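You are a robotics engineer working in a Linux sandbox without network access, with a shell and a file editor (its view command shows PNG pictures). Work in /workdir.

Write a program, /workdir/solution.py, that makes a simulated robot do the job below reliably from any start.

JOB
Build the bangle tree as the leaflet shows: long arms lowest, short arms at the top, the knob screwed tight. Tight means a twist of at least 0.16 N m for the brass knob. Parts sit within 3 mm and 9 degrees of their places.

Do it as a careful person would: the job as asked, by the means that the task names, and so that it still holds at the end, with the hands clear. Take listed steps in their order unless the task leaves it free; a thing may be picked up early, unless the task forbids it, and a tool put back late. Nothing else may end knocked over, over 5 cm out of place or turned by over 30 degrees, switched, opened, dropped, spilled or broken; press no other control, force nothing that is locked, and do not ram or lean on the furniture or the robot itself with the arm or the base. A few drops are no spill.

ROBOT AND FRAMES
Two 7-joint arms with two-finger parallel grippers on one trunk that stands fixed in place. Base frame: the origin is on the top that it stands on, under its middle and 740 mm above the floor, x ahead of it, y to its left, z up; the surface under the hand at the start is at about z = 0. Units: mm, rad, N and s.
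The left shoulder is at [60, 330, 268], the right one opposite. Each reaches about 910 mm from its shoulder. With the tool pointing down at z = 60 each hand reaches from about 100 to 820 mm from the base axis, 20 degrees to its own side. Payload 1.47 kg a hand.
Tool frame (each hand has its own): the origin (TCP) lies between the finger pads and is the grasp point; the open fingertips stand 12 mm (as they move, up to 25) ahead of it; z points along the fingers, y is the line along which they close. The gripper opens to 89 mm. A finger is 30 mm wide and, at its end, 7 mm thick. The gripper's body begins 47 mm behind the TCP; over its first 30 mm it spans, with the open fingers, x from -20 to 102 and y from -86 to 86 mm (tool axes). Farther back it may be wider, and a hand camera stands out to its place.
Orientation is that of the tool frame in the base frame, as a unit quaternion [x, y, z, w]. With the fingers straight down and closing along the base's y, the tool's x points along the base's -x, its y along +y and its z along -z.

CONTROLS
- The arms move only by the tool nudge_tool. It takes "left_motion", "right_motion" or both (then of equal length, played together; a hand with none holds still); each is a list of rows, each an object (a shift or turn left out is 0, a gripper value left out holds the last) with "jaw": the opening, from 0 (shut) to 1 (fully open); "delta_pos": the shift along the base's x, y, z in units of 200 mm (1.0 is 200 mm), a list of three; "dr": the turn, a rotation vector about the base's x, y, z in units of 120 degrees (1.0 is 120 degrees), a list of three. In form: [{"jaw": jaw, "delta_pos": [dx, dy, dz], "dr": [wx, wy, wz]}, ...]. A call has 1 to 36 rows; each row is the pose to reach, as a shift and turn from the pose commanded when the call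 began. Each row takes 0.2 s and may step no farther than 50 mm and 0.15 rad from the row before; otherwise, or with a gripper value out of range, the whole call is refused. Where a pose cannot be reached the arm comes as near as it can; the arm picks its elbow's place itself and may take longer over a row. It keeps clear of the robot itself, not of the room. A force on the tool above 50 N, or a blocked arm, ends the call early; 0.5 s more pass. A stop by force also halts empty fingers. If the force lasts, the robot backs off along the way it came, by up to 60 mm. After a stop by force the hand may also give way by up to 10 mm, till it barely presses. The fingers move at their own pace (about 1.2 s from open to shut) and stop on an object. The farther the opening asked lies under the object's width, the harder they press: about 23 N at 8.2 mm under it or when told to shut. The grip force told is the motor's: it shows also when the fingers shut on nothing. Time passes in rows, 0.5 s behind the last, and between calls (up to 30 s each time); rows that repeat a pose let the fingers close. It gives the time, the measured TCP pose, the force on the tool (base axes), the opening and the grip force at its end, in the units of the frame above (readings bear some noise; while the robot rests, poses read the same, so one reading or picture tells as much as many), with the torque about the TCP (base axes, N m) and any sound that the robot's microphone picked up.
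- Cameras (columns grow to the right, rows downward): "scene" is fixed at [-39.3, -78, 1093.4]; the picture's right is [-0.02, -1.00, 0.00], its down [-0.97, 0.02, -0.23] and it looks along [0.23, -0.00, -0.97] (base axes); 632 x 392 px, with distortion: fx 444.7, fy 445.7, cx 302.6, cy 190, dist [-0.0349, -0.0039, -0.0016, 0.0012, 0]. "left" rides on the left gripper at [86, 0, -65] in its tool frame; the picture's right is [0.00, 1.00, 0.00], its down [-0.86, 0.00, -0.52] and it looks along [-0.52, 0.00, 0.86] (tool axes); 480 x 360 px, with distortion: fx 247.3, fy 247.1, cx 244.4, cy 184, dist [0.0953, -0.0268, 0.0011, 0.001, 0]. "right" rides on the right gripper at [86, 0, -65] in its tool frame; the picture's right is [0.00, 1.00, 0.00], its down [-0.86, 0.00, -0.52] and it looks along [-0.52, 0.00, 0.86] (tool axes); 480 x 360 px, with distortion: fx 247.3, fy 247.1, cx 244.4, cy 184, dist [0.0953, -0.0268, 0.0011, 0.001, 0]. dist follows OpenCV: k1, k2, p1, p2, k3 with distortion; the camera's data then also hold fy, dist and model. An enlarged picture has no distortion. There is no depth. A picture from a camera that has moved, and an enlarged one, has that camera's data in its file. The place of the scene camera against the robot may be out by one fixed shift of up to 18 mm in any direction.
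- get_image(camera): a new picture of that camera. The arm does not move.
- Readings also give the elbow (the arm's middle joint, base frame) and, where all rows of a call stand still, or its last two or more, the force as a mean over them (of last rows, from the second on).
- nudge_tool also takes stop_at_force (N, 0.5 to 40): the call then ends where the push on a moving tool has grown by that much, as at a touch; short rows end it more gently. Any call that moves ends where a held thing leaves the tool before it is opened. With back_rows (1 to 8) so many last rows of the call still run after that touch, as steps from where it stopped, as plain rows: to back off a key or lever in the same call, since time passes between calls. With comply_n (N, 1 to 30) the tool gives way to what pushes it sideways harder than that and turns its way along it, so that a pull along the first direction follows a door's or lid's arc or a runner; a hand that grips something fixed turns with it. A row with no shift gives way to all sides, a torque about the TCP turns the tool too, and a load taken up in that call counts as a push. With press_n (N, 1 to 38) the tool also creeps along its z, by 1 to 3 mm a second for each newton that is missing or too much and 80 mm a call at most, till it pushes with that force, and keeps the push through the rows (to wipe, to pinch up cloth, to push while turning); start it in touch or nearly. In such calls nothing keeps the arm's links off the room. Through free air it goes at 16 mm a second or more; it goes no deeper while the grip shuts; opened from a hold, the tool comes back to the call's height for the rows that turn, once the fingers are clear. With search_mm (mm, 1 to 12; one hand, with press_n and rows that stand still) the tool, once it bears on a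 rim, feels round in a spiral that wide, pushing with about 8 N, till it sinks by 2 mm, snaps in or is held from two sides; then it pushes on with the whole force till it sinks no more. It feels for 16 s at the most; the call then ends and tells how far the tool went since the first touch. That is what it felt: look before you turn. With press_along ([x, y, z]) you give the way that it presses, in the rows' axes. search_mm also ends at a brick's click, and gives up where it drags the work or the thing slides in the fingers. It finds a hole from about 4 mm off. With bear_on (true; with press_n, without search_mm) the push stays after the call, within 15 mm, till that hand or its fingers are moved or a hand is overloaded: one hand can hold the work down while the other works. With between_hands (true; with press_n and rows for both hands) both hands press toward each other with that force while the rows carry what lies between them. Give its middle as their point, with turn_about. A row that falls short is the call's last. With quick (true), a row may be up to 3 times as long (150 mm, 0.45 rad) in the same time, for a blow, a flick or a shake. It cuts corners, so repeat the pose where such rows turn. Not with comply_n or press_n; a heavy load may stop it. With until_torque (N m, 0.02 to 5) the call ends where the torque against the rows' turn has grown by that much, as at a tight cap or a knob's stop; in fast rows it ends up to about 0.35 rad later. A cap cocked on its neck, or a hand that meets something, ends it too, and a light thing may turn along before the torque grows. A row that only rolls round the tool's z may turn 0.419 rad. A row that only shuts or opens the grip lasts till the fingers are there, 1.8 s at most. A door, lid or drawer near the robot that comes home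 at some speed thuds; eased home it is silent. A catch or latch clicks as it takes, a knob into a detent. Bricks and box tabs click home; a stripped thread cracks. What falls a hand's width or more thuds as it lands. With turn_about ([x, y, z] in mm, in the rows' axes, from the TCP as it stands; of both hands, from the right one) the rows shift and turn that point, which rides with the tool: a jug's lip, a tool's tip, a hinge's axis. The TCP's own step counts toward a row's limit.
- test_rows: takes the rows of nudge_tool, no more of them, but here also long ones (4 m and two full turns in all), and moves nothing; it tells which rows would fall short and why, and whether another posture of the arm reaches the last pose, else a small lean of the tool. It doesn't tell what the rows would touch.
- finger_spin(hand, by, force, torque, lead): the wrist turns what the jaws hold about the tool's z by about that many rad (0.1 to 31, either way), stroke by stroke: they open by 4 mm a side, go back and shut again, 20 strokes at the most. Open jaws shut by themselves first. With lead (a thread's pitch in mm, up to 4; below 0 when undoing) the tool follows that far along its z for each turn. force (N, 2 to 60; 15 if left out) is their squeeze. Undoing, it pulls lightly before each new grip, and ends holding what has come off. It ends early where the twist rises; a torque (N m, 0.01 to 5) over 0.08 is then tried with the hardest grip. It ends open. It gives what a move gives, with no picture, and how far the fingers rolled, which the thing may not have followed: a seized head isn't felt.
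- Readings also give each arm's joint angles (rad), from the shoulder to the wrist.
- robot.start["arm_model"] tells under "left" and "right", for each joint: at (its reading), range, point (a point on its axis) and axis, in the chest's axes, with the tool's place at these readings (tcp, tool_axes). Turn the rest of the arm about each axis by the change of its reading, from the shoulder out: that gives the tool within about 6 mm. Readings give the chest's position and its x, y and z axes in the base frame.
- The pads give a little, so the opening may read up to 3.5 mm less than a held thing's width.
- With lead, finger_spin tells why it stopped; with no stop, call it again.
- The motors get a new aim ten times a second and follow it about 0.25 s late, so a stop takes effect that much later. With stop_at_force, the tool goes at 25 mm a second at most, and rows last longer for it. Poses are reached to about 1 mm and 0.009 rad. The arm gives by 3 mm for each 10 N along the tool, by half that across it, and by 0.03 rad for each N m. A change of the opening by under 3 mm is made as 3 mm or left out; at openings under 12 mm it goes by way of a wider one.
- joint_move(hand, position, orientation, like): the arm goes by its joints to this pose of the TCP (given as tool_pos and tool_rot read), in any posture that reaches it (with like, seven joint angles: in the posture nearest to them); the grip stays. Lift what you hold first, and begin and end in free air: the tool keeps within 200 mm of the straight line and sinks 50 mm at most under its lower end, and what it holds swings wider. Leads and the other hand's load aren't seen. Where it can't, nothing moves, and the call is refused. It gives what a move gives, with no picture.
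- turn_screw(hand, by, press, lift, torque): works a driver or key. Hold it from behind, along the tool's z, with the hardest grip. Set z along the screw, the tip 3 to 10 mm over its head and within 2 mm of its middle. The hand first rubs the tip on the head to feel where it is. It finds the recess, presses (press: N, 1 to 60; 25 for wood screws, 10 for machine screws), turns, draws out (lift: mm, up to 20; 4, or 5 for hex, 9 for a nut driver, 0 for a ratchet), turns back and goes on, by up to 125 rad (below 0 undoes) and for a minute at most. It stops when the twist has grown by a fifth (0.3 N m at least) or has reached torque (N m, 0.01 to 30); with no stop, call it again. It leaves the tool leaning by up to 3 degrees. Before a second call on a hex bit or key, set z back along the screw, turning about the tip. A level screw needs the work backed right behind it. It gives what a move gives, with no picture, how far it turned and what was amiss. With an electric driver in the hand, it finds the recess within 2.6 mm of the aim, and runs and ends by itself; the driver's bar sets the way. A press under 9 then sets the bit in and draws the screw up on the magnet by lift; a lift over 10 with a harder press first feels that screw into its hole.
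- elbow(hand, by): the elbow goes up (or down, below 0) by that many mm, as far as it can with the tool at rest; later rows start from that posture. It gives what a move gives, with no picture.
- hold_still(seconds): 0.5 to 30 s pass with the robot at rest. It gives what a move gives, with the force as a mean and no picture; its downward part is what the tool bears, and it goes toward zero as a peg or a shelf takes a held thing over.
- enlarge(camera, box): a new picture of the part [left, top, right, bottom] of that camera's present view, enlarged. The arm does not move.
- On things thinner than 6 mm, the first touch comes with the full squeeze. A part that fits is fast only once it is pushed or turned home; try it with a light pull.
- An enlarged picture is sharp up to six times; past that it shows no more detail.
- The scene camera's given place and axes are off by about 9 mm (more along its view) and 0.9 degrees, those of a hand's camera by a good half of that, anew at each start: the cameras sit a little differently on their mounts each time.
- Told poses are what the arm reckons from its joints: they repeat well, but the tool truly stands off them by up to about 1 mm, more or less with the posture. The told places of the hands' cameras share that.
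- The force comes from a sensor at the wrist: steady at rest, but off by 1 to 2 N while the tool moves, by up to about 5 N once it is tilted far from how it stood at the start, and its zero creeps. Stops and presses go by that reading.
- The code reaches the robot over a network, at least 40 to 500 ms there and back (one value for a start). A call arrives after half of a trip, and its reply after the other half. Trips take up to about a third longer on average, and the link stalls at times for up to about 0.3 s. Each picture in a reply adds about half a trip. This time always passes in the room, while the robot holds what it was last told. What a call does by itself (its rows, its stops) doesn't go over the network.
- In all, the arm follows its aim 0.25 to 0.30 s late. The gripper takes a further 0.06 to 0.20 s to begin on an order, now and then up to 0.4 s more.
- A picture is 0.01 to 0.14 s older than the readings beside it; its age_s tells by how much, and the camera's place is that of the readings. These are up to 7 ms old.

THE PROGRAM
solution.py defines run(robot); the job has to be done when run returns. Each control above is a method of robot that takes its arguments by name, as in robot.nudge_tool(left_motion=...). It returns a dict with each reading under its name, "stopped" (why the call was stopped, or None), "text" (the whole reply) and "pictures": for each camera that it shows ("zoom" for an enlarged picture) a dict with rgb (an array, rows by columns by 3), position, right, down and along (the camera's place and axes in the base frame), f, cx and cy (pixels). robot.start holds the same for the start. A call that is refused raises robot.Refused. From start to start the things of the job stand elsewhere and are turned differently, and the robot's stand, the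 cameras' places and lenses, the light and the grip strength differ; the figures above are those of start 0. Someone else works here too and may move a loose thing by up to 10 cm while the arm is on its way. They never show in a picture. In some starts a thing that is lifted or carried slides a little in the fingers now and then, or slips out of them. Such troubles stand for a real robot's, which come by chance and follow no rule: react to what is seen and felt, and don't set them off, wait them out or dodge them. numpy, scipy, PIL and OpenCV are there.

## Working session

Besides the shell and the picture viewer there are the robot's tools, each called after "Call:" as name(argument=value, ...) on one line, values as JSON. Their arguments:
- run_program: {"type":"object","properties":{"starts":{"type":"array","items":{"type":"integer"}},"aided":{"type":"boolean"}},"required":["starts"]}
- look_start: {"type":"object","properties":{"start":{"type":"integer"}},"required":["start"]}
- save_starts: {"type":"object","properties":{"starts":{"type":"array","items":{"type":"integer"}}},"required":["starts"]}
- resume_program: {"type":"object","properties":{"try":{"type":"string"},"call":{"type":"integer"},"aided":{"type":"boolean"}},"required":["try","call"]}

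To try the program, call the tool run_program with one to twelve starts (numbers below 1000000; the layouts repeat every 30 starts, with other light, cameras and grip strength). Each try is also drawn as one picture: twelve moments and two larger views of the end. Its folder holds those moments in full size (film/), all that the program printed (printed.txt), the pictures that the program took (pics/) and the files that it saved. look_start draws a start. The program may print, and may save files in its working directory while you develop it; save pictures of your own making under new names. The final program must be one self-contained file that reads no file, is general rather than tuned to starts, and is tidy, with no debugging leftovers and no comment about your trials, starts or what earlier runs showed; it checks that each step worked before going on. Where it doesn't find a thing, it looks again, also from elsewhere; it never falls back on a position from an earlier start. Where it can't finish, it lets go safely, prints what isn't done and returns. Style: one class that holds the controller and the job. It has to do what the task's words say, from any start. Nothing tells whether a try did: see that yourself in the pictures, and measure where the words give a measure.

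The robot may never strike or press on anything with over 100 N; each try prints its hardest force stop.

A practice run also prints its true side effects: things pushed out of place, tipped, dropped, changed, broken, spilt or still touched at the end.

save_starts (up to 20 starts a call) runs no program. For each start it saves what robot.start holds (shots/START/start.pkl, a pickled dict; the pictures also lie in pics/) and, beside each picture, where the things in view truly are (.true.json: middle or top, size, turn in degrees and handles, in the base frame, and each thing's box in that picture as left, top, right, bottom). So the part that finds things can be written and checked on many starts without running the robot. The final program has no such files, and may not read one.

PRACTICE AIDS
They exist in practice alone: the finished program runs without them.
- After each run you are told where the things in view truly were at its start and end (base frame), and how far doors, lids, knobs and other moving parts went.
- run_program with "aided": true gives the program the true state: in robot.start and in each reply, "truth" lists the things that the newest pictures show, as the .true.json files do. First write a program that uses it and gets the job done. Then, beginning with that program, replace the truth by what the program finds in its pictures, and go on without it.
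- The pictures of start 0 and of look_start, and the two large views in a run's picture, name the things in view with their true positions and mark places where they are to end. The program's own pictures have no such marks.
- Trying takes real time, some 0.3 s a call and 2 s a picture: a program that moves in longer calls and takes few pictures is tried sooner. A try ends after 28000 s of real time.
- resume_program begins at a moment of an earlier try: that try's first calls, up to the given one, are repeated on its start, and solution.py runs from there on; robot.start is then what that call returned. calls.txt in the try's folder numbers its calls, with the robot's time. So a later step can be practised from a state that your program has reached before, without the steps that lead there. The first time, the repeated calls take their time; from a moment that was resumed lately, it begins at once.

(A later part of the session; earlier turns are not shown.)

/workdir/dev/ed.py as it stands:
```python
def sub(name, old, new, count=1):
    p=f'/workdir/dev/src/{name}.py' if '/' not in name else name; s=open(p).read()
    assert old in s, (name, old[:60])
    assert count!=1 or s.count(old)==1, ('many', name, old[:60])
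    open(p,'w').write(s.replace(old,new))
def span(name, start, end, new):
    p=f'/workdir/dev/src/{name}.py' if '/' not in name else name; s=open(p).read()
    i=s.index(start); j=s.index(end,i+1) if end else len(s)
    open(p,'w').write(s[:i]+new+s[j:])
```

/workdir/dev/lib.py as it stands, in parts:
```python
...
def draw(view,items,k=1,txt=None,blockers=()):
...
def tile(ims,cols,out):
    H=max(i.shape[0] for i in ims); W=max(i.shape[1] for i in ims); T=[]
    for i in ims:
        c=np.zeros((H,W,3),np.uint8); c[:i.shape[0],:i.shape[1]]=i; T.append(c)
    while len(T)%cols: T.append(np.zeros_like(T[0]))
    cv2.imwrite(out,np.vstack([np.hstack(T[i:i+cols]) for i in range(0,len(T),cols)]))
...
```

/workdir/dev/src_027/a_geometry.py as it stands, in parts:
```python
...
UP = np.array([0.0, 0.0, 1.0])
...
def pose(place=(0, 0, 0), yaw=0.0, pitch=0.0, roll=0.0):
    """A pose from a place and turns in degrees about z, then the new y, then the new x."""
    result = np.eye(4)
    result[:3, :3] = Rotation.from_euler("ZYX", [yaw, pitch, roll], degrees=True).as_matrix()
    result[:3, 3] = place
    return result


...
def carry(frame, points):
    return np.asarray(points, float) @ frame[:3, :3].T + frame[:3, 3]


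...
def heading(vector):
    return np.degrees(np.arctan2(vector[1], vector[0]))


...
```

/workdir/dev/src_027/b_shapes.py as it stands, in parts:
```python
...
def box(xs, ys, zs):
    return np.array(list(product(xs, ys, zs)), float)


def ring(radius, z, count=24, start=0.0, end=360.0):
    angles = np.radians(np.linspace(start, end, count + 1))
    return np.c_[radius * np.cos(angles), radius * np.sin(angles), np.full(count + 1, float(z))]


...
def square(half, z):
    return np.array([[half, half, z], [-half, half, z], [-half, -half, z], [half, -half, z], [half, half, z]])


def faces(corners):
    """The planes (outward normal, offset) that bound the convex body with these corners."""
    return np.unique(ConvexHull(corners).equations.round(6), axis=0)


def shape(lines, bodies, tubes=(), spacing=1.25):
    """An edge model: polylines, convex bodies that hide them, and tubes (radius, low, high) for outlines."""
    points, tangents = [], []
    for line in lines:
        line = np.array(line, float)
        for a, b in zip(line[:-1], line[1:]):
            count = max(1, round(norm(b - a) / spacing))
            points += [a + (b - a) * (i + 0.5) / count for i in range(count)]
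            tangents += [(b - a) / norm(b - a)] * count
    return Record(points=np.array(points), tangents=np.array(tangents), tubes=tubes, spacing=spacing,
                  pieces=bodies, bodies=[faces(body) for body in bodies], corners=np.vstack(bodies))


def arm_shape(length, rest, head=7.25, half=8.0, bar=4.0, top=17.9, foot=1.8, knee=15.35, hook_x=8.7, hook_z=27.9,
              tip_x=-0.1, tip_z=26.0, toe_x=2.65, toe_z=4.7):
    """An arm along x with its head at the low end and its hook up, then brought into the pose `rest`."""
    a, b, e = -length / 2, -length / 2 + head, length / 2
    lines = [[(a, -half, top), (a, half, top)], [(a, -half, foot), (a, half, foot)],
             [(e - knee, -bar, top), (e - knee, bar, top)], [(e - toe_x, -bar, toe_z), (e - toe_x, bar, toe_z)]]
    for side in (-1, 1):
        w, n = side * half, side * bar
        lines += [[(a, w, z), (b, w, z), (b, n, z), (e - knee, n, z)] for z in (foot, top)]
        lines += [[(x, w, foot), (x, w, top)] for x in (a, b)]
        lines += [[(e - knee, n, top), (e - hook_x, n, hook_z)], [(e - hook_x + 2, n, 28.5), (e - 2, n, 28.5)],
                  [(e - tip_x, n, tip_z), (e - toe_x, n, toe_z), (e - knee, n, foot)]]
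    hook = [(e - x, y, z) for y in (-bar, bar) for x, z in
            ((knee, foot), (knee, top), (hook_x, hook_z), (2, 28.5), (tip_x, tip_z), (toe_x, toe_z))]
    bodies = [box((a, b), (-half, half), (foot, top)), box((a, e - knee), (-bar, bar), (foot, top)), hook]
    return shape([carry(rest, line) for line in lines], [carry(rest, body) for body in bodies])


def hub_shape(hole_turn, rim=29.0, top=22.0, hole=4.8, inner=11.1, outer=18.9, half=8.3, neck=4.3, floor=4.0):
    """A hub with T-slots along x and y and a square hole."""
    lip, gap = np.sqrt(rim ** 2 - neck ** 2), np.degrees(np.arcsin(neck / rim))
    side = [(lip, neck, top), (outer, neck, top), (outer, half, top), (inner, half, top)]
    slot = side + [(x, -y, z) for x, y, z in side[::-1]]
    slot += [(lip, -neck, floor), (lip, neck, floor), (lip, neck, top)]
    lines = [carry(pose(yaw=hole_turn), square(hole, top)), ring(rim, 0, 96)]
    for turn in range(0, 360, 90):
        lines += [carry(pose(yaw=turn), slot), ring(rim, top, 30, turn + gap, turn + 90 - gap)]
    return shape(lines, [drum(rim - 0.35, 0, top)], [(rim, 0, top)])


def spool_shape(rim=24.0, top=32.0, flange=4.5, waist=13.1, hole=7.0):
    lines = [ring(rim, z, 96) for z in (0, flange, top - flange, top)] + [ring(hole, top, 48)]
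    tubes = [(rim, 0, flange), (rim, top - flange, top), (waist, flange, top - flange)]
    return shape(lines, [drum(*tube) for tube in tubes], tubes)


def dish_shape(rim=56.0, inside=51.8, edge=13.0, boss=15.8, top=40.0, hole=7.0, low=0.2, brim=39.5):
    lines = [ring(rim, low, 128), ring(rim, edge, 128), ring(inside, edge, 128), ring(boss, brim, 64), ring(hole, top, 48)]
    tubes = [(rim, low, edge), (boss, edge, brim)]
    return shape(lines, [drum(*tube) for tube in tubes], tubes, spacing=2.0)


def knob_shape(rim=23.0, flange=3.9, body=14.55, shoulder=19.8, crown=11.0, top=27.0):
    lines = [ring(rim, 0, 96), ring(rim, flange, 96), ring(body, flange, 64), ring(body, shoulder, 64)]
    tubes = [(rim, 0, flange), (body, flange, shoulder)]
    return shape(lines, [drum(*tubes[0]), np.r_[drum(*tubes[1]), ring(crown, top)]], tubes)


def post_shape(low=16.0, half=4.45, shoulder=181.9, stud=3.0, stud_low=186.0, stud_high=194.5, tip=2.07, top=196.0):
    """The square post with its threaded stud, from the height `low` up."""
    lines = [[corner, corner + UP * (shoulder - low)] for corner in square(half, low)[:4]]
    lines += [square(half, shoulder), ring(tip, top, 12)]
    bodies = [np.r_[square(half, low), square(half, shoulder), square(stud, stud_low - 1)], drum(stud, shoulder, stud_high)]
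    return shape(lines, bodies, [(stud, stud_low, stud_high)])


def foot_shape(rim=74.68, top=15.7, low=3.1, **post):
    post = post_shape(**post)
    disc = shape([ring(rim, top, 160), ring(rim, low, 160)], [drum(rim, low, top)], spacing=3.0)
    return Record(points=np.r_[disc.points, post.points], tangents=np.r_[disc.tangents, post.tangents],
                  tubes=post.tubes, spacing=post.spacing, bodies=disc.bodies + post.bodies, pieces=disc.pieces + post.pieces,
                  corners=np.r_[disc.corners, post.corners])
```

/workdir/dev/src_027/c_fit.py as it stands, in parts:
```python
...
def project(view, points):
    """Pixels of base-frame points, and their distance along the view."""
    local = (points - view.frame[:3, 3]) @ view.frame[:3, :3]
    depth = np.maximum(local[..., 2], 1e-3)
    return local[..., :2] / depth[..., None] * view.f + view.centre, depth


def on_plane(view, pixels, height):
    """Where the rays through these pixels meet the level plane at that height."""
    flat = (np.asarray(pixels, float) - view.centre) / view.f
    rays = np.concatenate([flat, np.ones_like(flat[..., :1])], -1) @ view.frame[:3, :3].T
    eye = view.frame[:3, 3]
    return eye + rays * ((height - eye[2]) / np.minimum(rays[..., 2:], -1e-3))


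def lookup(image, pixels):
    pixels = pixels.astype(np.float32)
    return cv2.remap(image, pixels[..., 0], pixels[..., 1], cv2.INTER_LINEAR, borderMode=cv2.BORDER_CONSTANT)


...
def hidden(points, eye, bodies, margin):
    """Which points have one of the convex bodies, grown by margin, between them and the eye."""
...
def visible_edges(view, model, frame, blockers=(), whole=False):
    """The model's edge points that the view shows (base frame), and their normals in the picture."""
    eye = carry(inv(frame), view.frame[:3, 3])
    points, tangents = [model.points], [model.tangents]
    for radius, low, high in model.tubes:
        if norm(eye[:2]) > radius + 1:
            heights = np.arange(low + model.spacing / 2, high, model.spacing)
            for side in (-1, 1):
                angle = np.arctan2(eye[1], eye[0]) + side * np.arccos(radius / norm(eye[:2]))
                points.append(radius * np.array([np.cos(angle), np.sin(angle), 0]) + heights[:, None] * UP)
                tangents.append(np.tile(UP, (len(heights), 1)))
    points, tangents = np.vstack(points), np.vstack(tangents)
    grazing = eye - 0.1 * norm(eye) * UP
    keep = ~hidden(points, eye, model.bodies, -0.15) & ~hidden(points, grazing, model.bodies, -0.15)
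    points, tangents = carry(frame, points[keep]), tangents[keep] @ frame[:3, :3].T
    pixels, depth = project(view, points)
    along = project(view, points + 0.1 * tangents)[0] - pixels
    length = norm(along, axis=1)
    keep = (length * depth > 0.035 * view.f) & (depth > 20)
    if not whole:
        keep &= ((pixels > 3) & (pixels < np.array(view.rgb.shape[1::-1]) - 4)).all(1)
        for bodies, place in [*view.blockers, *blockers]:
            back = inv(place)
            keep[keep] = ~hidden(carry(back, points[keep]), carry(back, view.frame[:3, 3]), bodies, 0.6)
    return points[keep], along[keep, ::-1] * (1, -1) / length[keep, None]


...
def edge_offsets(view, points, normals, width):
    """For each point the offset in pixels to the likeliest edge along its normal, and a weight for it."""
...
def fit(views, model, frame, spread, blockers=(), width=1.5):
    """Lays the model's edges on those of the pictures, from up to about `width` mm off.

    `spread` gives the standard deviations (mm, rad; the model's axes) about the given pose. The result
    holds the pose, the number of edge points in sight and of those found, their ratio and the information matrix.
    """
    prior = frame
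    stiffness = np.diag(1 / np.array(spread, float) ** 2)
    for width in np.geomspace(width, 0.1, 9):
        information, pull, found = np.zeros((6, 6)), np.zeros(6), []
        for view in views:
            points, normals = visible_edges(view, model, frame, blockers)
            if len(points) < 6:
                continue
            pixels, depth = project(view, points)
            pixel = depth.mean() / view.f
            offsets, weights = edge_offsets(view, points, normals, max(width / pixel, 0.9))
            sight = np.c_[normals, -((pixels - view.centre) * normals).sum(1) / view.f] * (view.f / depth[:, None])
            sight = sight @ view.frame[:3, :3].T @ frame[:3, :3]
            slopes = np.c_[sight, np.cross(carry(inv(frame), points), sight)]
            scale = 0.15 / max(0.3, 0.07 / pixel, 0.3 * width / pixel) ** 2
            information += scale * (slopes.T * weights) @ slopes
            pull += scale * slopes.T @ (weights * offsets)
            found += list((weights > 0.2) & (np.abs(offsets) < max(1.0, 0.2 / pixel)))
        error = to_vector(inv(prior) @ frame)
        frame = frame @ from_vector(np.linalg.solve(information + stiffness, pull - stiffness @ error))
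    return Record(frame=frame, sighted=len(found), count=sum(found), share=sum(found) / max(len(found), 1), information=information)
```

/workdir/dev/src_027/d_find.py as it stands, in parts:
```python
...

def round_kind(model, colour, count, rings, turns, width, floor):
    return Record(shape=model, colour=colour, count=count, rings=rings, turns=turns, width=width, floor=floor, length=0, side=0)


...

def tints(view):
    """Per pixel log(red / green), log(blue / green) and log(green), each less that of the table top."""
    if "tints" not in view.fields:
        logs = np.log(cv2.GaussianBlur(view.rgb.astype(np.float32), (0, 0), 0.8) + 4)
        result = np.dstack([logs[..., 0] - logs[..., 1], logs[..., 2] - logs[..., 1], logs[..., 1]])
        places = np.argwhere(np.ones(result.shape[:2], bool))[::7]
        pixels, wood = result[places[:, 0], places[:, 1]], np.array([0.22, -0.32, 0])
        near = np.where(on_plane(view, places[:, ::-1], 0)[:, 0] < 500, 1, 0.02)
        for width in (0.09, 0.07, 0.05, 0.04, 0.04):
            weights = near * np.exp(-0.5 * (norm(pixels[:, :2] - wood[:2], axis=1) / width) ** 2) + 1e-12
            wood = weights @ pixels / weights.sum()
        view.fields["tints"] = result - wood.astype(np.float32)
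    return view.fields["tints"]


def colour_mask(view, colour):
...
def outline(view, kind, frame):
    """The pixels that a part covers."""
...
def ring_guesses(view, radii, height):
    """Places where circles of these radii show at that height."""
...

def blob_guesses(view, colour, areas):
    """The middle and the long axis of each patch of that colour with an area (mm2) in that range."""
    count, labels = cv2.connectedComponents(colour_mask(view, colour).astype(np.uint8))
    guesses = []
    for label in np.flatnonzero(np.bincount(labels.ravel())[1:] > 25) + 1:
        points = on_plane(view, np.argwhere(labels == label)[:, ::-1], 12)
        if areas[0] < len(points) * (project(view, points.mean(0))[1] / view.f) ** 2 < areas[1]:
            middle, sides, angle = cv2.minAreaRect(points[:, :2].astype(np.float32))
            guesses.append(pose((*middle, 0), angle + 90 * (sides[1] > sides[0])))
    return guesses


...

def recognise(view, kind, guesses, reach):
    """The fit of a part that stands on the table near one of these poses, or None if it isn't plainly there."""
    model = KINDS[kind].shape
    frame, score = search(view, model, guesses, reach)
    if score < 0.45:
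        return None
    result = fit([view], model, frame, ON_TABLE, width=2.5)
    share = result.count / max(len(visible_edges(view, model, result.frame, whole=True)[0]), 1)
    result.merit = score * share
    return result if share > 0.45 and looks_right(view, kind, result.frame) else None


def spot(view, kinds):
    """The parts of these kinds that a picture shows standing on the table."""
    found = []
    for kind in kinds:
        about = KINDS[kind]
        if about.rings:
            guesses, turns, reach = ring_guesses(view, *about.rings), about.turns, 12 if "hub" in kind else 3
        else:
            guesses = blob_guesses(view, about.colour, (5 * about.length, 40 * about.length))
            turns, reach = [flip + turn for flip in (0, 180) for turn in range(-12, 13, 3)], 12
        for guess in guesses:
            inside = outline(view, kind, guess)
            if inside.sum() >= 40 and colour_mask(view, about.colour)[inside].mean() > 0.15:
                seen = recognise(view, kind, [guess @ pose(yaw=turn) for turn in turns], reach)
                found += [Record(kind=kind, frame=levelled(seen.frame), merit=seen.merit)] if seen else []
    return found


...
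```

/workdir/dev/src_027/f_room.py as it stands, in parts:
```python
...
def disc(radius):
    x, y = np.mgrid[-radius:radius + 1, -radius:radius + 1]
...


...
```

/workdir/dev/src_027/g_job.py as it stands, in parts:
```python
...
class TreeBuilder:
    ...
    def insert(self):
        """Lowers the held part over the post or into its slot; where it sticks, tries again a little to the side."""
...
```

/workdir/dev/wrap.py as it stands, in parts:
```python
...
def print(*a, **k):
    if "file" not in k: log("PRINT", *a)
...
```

View /workdir/pics/a.png

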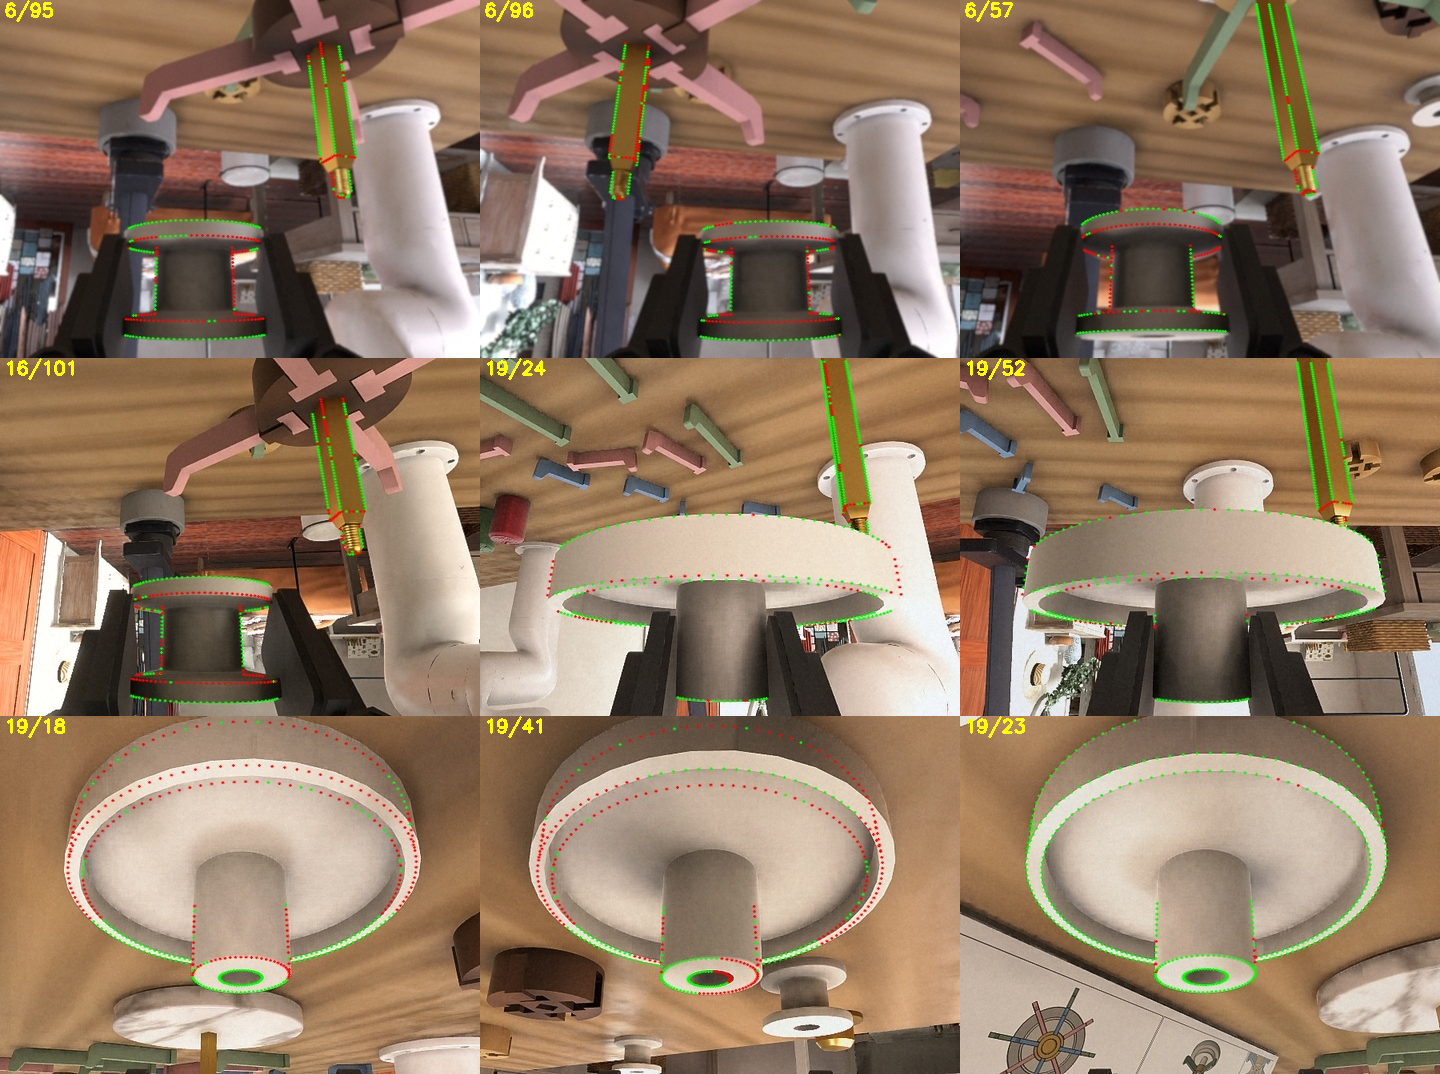

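```bash
cd /workdir && cat dev/ed.py && cat > /tmp/e1.py <<'EOF'
import sys; sys.path.insert(0,'/workdir/dev')
from ed import *
B='b_shapes'
sub(B,'''    return Record(points=np.array(points), tangents=np.array(tangents), tubes=tubes, spacing=spacing,
                  pieces=bodies, bodies=[faces(body) for body in bodies], corners=np.vstack(bodies))


def arm_shape(length, rest, head=7.25, half=8.0, bar=4.0, top=17.9, foot=1.8, knee=15.35, hook_x=8.7, hook_z=27.9,
              tip_x=-0.1, tip_z=26.0, toe_x=2.65, toe_z=4.7):
    """An arm along x with its head at the low end and its hook up, then brought into the pose `rest`."""
''','''    return Record(points=np.reshape(points, (-1, 3)), tangents=np.reshape(tangents, (-1, 3)), tubes=tubes,
                  spacing=spacing, rest=np.eye(4), **solid(bodies))


def lying(model, turn, middle):
    """The model turned and at rest on the table, with the point of its axis at the height `middle` over the origin."""
    rest = turn @ pose(-middle * UP)
    rest[2, 3] -= carry(rest, model.corners)[:, 2].min()
    return altered(model, points=carry(rest, model.points), tangents=model.tangents @ rest[:3, :3].T, rest=rest,
                   **solid([carry(rest, piece) for piece in model.pieces]))


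def arm_shape(length, head=7.25, half=8.0, bar=4.0, top=17.9, foot=1.8, knee=15.35, hook_x=8.7, hook_z=27.9,
              tip_x=-0.1, tip_z=26.0, toe_x=2.8, toe_z=4.7):
    """An arm along x with its head at the low end and its hook up."""
''')
sub(B,'''def shape(lines,''','''def solid(pieces):
    return {"pieces": pieces, "bodies": [faces(piece) for piece in pieces], "corners": np.vstack(pieces)}


def altered(record, **changes):
    return Record(**{**vars(record), **changes})


def shape(lines,''')
sub(B,'''    return shape([carry(rest, line) for line in lines], [carry(rest, body) for body in bodies])''','''    return shape(lines, bodies)''')
sub(B,'''    lines = [carry(pose(yaw=hole_turn), square(hole, top)), ring(rim, 0, 96)]''','''    lines = [carry(pose(yaw=hole_turn), square(hole, z)) for z in (0, top)] + [ring(rim, 0, 96)]''')
sub(B,'''+ [ring(hole, top, 48)]
    tubes = [(rim, 0, flange), (rim, top''','''+ [ring(hole, z, 48) for z in (0, top)]
    tubes = [(rim, 0, flange), (rim, top''')
sub(B,'''def foot_shape(rim=74.68, top=15.7, low=3.1, **post):
    post = post_shape(**post)''','''def foot_shape(rim=74.68, top=15.7, low=3.1):
    post = post_shape()''')
span(B,'''    return Record(points=np.r_[disc.points''','''post.corners])''','''    return altered(post, points=np.r_[disc.points, post.points], tangents=np.r_[disc.tangents, post.tangents],
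                   **solid(disc.pieces + post.pieces))''')
EOF
cat dev/ed.py >/dev/null
```

```text
def sub(name, old, new, count=1):
    p=f'/workdir/dev/src/{name}.py' if '/' not in name else name; s=open(p).read()
    assert old in s, (name, old[:60])
    assert count!=1 or s.count(old)==1, ('many', name, old[:60])
    open(p,'w').write(s.replace(old,new))
def span(name, start, end, new):
    p=f'/workdir/dev/src/{name}.py' if '/' not in name else name; s=open(p).read()
    i=s.index(start); j=s.index(end,i+1) if end else len(s)
    open(p,'w').write(s[:i]+new+s[j:])
```

```bash
cd /workdir && python3 - <<'EOF'
s=open('/tmp/e1.py').read()
s=s.replace("""'''post.corners])''','''    return altered(post""","""None,'''    return altered(post""").replace("""**solid(disc.pieces + post.pieces))''')""","""**solid(disc.pieces + post.pieces))\n\n\n''')""")
open('/tmp/e1.py','w').write(s)
EOF
python3 /tmp/e1.py && cat > /tmp/e2.py <<'EOF'
import sys; sys.path.insert(0,'/workdir/dev')
from ed import *
C='c_fit'
sub(C,'''    points, tangents = [model.points], [model.tangents]
    for radius, low, high in model.tubes:
        if norm(eye[:2]) > radius + 1:
            heights = np.arange(low + model.spacing / 2, high, model.spacing)
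            for side in (-1, 1):
                angle = np.arctan2(eye[1], eye[0]) + side * np.arccos(radius / norm(eye[:2]))
                points.append(radius * np.array([np.cos(angle), np.sin(angle), 0]) + heights[:, None] * UP)
                tangents.append(np.tile(UP, (len(heights), 1)))
''','''    points, tangents, aside = [model.points], [model.tangents], carry(inv(model.rest), eye)[:2]
    for (radius, low, high), side in product(model.tubes, (-1, 1)):
        if norm(aside) > radius + 1:
            heights = np.arange(low + model.spacing / 2, high, model.spacing)
            line = model.rest @ pose(yaw=heading(aside) + side * np.degrees(np.arccos(radius / norm(aside))))
            points.append(carry(line, (radius, 0, 0) + heights[:, None] * UP))
            tangents.append(np.tile(line[:3, 2], (len(heights), 1)))
''')
sub(C,'''    return Record(frame=frame, sighted=len(found), count=sum(found), share=sum(found) / max(len(found), 1), information=information)
''','''    return Record(frame=frame, sighted=len(found), count=sum(found), share=sum(found) / max(len(found), 1),
                  information=information)


def best_fit(views, model, guesses, spread, blockers=(), width=1.5):
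    return max((fit(views, model, guess, spread, blockers, width) for guess in guesses), key=lambda seen: seen.share)


def end_votes(view, model, frame, slack, blockers):
    """For each end of an arm: 2 if its edge shows within `slack` mm of its place, -1 if it doesn't, 0 if that is hidden."""
    across, votes = (np.abs(model.tangents[:, 1]) > 0.9) & (np.abs(model.points[:, 1]) < 2.5), []
    for end in (model.points[across, 0].min(), model.points[across, 0].max()):
        chosen = across & (np.abs(model.points[:, 0] - end) < 0.1)
        edge = altered(model, points=model.points[chosen], tangents=model.tangents[chosen])
        points, normals = visible_edges(altered(view, blockers=[]), edge, frame, blockers)
        if len(points) < 2:
            votes.append(0)
            continue
        reach = slack * view.f / project(view, points)[1].mean()
        offsets, weights = edge_offsets(view, points, normals, reach)
        votes.append(2 if np.mean((weights > 0.2) & (np.abs(offsets) < reach)) >= 0.5 else -1)
    return np.array(votes)
''')
D='d_find'
span(D,'def round_kind','def tints','''def round_kind(model, colour, count, rings, period, width, floor):
    return Record(shape=model, colour=colour, count=count, rings=rings, period=period, width=width, floor=floor,
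                  length=0, side=0, askew=False)


def arm_kind(length, colour):
    return altered(round_kind(arm_shape(length), colour, 4, None, 360, 8.0, 3.0), length=length)


# rings: the radii and the height of circles to look for; period: the turn after which it looks the same, 0 for any;
# width and floor: how wide it is for the fingers, and how far these stay above the table.
PARTS = {
    "foot": round_kind(foot_shape(), "white", 1, ((74.7,), 15.6), 0, 8.9, 150.0),
    "dish": round_kind(dish_shape(), "white", 1, ((56.0,), 13.0), 0, 32.0, 15.0),
    "spool": round_kind(spool_shape(), "white", 2, ((24.0, 7.0), 32.0), 0, 48.0, 2.5),
    "pale hub": round_kind(hub_shape(0), "wood", 2, ((29.0,), 11.0), 90, 58.0, 2.5),
    "dark hub": round_kind(hub_shape(45), "dark", 1, ((29.0,), 11.0), 90, 58.0, 2.5),
    "knob": round_kind(knob_shape(), "brass", 1, ((23.0,), 3.9), 0, 29.5, 6.5),
    "long arm": arm_kind(103, "green"),
    "medium arm": arm_kind(84, "pink"),
    "short arm": arm_kind(65, "blue"),
}


def fallen_kinds():
    """The ways in which a dropped part may lie, each a kind of its own. Askew is any way that no model fits."""
    def fallen(kind, turn, middle, **changes):
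        about = PARTS[kind]
        model = arm_shape(about.length, foot=0.3) if about.length else about.shape
        return altered(about, shape=lying(model, turn, middle), floor=2.0, **changes)

    yield "spool (on its side)", fallen("spool", pose(pitch=90), 16, rings=None, period=180)
    yield "knob (on its side)", fallen("knob", pose(pitch=118), 2, rings=None, period=360, width=46.0)
    yield "knob (upside down)", fallen("knob", pose(pitch=180), 2, rings=((23.0,), 25.0), width=46.0)
    for kind in ("pale hub", "dark hub"):
        yield f"{kind} (upside down)", fallen(kind, pose(pitch=180), 11)
    for kind in ("spool", "dark hub", "knob"):
        width = 2 * PARTS[kind].shape.corners[:, 0].max()
        yield f"{kind} (askew)", altered(PARTS[kind], width=width + 6, floor=2.0, askew=True)
    for kind in ("long arm", "medium arm", "short arm"):
        length = PARTS[kind].length
        for word, side in (("left", -1), ("right", 1)):
            turn = pose(pitch=np.degrees(4 / (length - 7)), roll=90 * side)
            yield f"{kind} (on its {word} side)", fallen(kind, turn, 9, width=18.0, side=side)
        yield f"{kind} (upside down)", fallen(kind, pose(pitch=-np.degrees(10.6 / (length - 5)), roll=180), 9)
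        lump = shape([], [box((-length / 2, length / 2), (-9, 9), (0, 22))])
        yield f"{kind} (askew)", altered(PARTS[kind], shape=lump, width=22.0, floor=2.0, askew=True)


KINDS = {**PARTS, **dict(fallen_kinds())}
ON_TABLE = (20, 20, 3, 0.01, 0.01, 0.3)


def upright(kind):
    return kind.split(" (")[0]


def lies_of(kinds):
    """The kinds, with a model, that these parts may be found as."""
    return [kind for kind, about in KINDS.items() if upright(kind) in kinds and not about.askew]


''')
span(D,'def blob_guesses','def recognise','''def blob_guesses(view, kind, without=False):
    """The middle and the long axis of each patch that has the colour and about the size of such a part."""
    about = PARTS[upright(kind)]
    footprint = np.ptp(about.shape.corners[:, :2], axis=0).prod()
    labels = cv2.connectedComponents((colour_mask(view, about.colour) > without).astype(np.uint8))[1]
    guesses = []
    for label in np.flatnonzero(np.bincount(labels.ravel())[1:] > 25) + 1:
        points = on_plane(view, np.argwhere(labels == label)[:, ::-1], 12)
        if 0.3 < len(points) * (project(view, points.mean(0))[1] / view.f) ** 2 / footprint < 2.5:
            middle, sides, angle = cv2.minAreaRect(points[:, :2].astype(np.float32))
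            guesses.append(pose((*middle, 0), angle + 90 * (sides[1] > sides[0])))
    return guesses


def looks_right(view, kind, frame):
    """Whether the picture has the part's colour there and wood around it; a spool's bore is dark, a hub's back is plain."""
    def light(radius, height):
        return lookup(tints(view)[..., 2], project(view, carry(frame, ring(radius, height, 48)))[0][None])

    inside = outline(view, kind, frame)
    if inside.sum() < 40 or colour_mask(view, KINDS[kind].colour)[inside].mean() < 0.3:
        return False
    around = (cv2.dilate(inside.astype(np.uint8), np.ones((15, 15))) > 0) & ~inside
    if (colour_mask(view, "wood") & (tints(view)[..., 2] > -0.7))[around].mean() < 0.4:
        return False
    if "hub (" in kind:
        return np.ptp(np.percentile(light(15, 22), (15, 85))) < 0.25
    return kind != "spool" or np.median(light(3, 32)) < np.median(light(16, 32)) - 0.15


''')
sub(D,'''        if about.rings:
            guesses, turns, reach = ring_guesses(view, *about.rings), about.turns, 12 if "hub" in kind else 3
        else:
            guesses = blob_guesses(view, about.colour, (5 * about.length, 40 * about.length))
            turns, reach = [flip + turn for flip in (0, 180) for turn in range(-12, 13, 3)], 12
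        for guess in guesses:
''','''        turns = [flip + turn for flip in (0, 180) for turn in range(-12, 13, 3)]
        turns = turns if about.length else range(0, about.period or 1, 9)
        reach = 12 if about.period else 3
        for guess in ring_guesses(view, *about.rings) if about.rings else blob_guesses(view, kind):
''')
EOF
python3 /tmp/e2.py && cat > dev/t19.py <<'EOF'
from lib import *
import re,collections
rows=pickle.load(open('/workdir/dev/inhand.pkl','rb'))
for a,b in zip(rows[::2],rows[1::2]):
    v=[end_votes(Record(**r['view'],fields={}),KINDS[r['kind']].shape,r['frame'],1.4,[]) for r in (a,b)]
    if min(sum(v))<0 or (np.array(v)<0).any(): print(a['s'],a['n'],a['kind'][0],a['flip'],a['lean'],v)
print(collections.Counter((r['flip'],r['lean'],tuple(end_votes(Record(**r['view'],fields={}),KINDS[r['kind']].shape,r['frame'],1.4,[]))) for r in rows[::2]))
EOF
cd dev && python3 t19.py
```

```text
5 42 l False 12 [array([2, 2]), array([ 2, -1])]
16 32 l False 12 [array([2, 2]), array([-1,  2])]
16 39 l False 12 [array([2, 2]), array([-1,  2])]
16 54 l False 24 [array([-1,  2]), array([-1,  2])]
16 69 m False 0 [array([-1,  2]), array([-1,  2])]
16 81 m False 0 [array([-1,  2]), array([-1,  2])]
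19 106 m True 0 [array([-1,  0]), array([-1,  0])]
28 42 l False 12 [array([-1, -1]), array([-1, -1])]
28 78 m True 12 [array([-1,  0]), array([-1,  0])]
28 85 m False 24 [array([-1,  2]), array([2, 2])]
Counter({(False, 12, (np.int64(2), np.int64(2))): 34, (False, 0, (np.int64(2), np.int64(2))): 28, (True, 0, (np.int64(2), np.int64(0))): 12, (True, -30, (np.int64(2), np.int64(0))): 10, (False, 24, (np.int64(0), np.int64(2))): 5, (True, 12, (np.int64(2), np.int64(0))): 4, (False, 24, (np.int64(-1), np.int64(2))): 2, (False, 0, (np.int64(-1), np.int64(2))): 2, (False, 24, (np.int64(2), np.int64(2))): 1, (True, 24, (np.int64(2), np.int64(0))): 1, (True, -15, (np.int64(2), np.int64(0))): 1, (True, 0, (np.int64(-1), np.int64(0))): 1, (False, 12, (np.int64(-1), np.int64(-1))): 1, (True, 12, (np.int64(-1), np.int64(0))): 1})
```

```bash
cd /workdir/dev && cat > t20.py <<'EOF'
from lib import *
rows=pickle.load(open('/workdir/dev/inhand.pkl','rb'))
ims=[]
for r in rows:
    if (r['s'],r['n']) in ((19,135),(19,136),(16,54),(16,69),(16,81),(16,33)):
        v=Record(**r['view'],fields={}); v.blockers=[]
        ims.append(draw(v,[(KINDS[r['kind']].shape,r['frame'])],1,f"{r['s']}/{r['n']} {end_votes(v,KINDS[r['kind']].shape,r['frame'],1.4,[])}"))
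tile(ims,3,'/workdir/pics/a.png')
EOF
python3 t20.py
```

```text
(no output)
```

View /workdir/pics/a.png

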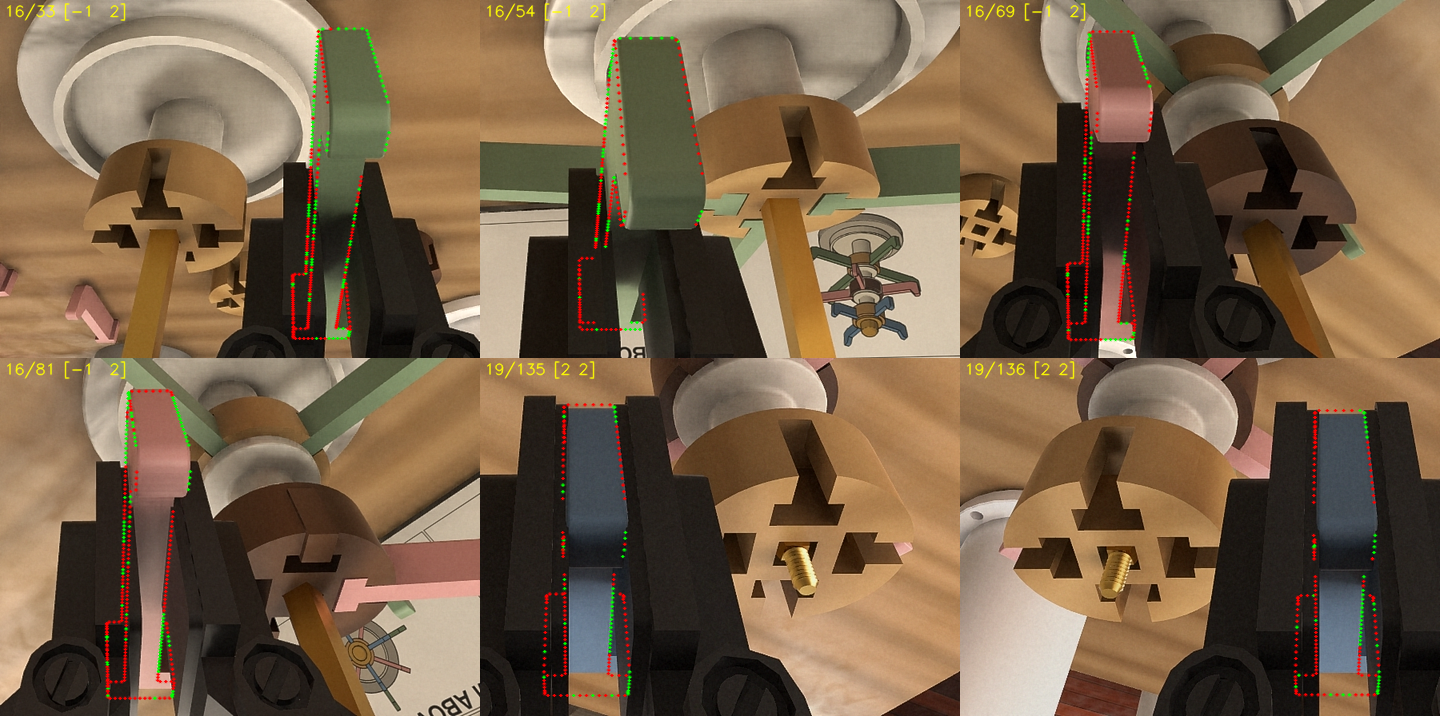

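```bash
cd /workdir/dev && cat > t21.py <<'EOF'
from lib import *
rows=pickle.load(open('/workdir/dev/inhand.pkl','rb'))
def ends(view,kind,frame,slack=1.4):
    model=KINDS[kind].shape; across=np.abs(model.tangents[:,1])>0.9; out=[]
    hue=tints(view)[...,:2]
    own=np.median(hue[outline(view,kind,frame)&(view.rgb.max(2)>50)],0)
    for sign in (-1,1):
        chosen=across&(sign*model.points[:,0]>KINDS[kind].length/2-4)
        edge=altered(model,points=model.points[chosen],tangents=model.tangents[chosen])
        P,N=visible_edges(view,edge,frame)
        if len(P)<2: out.append(None); continue
        uv,d=project(view,P); reach=slack*view.f/d.mean()
        o,w=edge_offsets(view,P,N,reach)
        inward=project(view,frame[:3,3]+9*UP)[0]-uv.mean(0); inward/=norm(inward)
        c=lookup(hue,(uv+1.3*reach*inward)[None])[0]
        out.append((np.mean((w>0.2)&(np.abs(o)<reach)),np.median(norm(c-own,axis=1)),len(P)))
    return out
al=[]
for a,b in zip(rows[::2],rows[1::2]):
    E=[ends(Record(**r['view'],fields={}),r['kind'],r['frame']) for r in (a,b)]
    al+=[e for x in E for e in x if e]
    if any(e and (e[0]<0.5 or e[1]>0.15) for x in E for e in x): print(a['s'],a['n'],a['kind'][0],a['flip'],a['lean'],[[e and '%.1f %.2f %d'%e for e in x] for x in E])
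print(np.percentile(np.array(al)[:,1],(50,90,97)))
EOF
python3 t21.py
```

```text
1 27 l False 12 [['0.7 0.01 7', '0.8 0.14 6'], ['0.9 0.01 7', '0.8 0.17 6']]
2 71 m False 0 [['0.9 0.06 7', '0.8 0.12 6'], ['0.9 0.04 7', '0.8 0.17 6']]
4 38 l False 12 [['0.7 0.02 7', '0.8 0.16 6'], ['0.9 0.01 7', '0.8 0.18 6']]
5 42 l False 12 [['0.9 0.02 7', '0.7 0.05 6'], ['0.9 0.02 7', '0.0 0.06 6']]
5 52 l True -30 [['0.8 0.01 13', None], ['0.5 0.01 13', None]]
5 74 m False 12 [['0.7 0.12 7', '1.0 0.16 6'], ['0.9 0.08 7', '0.8 0.10 6']]
6 28 l False 12 [['1.0 0.11 7', '0.8 0.16 6'], ['0.9 0.08 7', '0.8 0.18 6']]
16 81 m False 0 [['0.3 0.22 6', '0.7 0.14 6'], ['0.0 0.23 6', '1.0 0.17 6']]
18 50 l False 12 [['0.9 0.07 7', '1.0 0.16 6'], ['0.9 0.06 7', '0.8 0.17 6']]
18 108 m False 12 [['1.0 0.08 7', '0.8 0.18 6'], ['1.0 0.08 7', '0.8 0.18 6']]
19 106 m True 0 [['0.0 0.08 26', None], ['0.0 0.08 26', None]]
19 135 s False 0 [['0.9 0.69 7', '1.0 0.02 6'], ['0.9 0.64 7', '0.8 0.02 6']]
28 42 l False 12 [['0.6 0.36 7', '0.0 0.10 6'], ['0.0 0.20 7', '0.2 0.14 6']]
28 71 m False 0 [['0.6 0.27 7', '1.0 0.03 6'], ['0.7 0.55 7', '0.8 0.02 6']]
28 78 m True 12 [['0.1 0.02 26', None], ['0.1 0.02 26', None]]
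28 85 m False 24 [['0.4 0.17 7', '0.8 0.04 6'], ['0.7 0.11 7', '0.8 0.04 6']]
[0.04 0.12 0.18]
```

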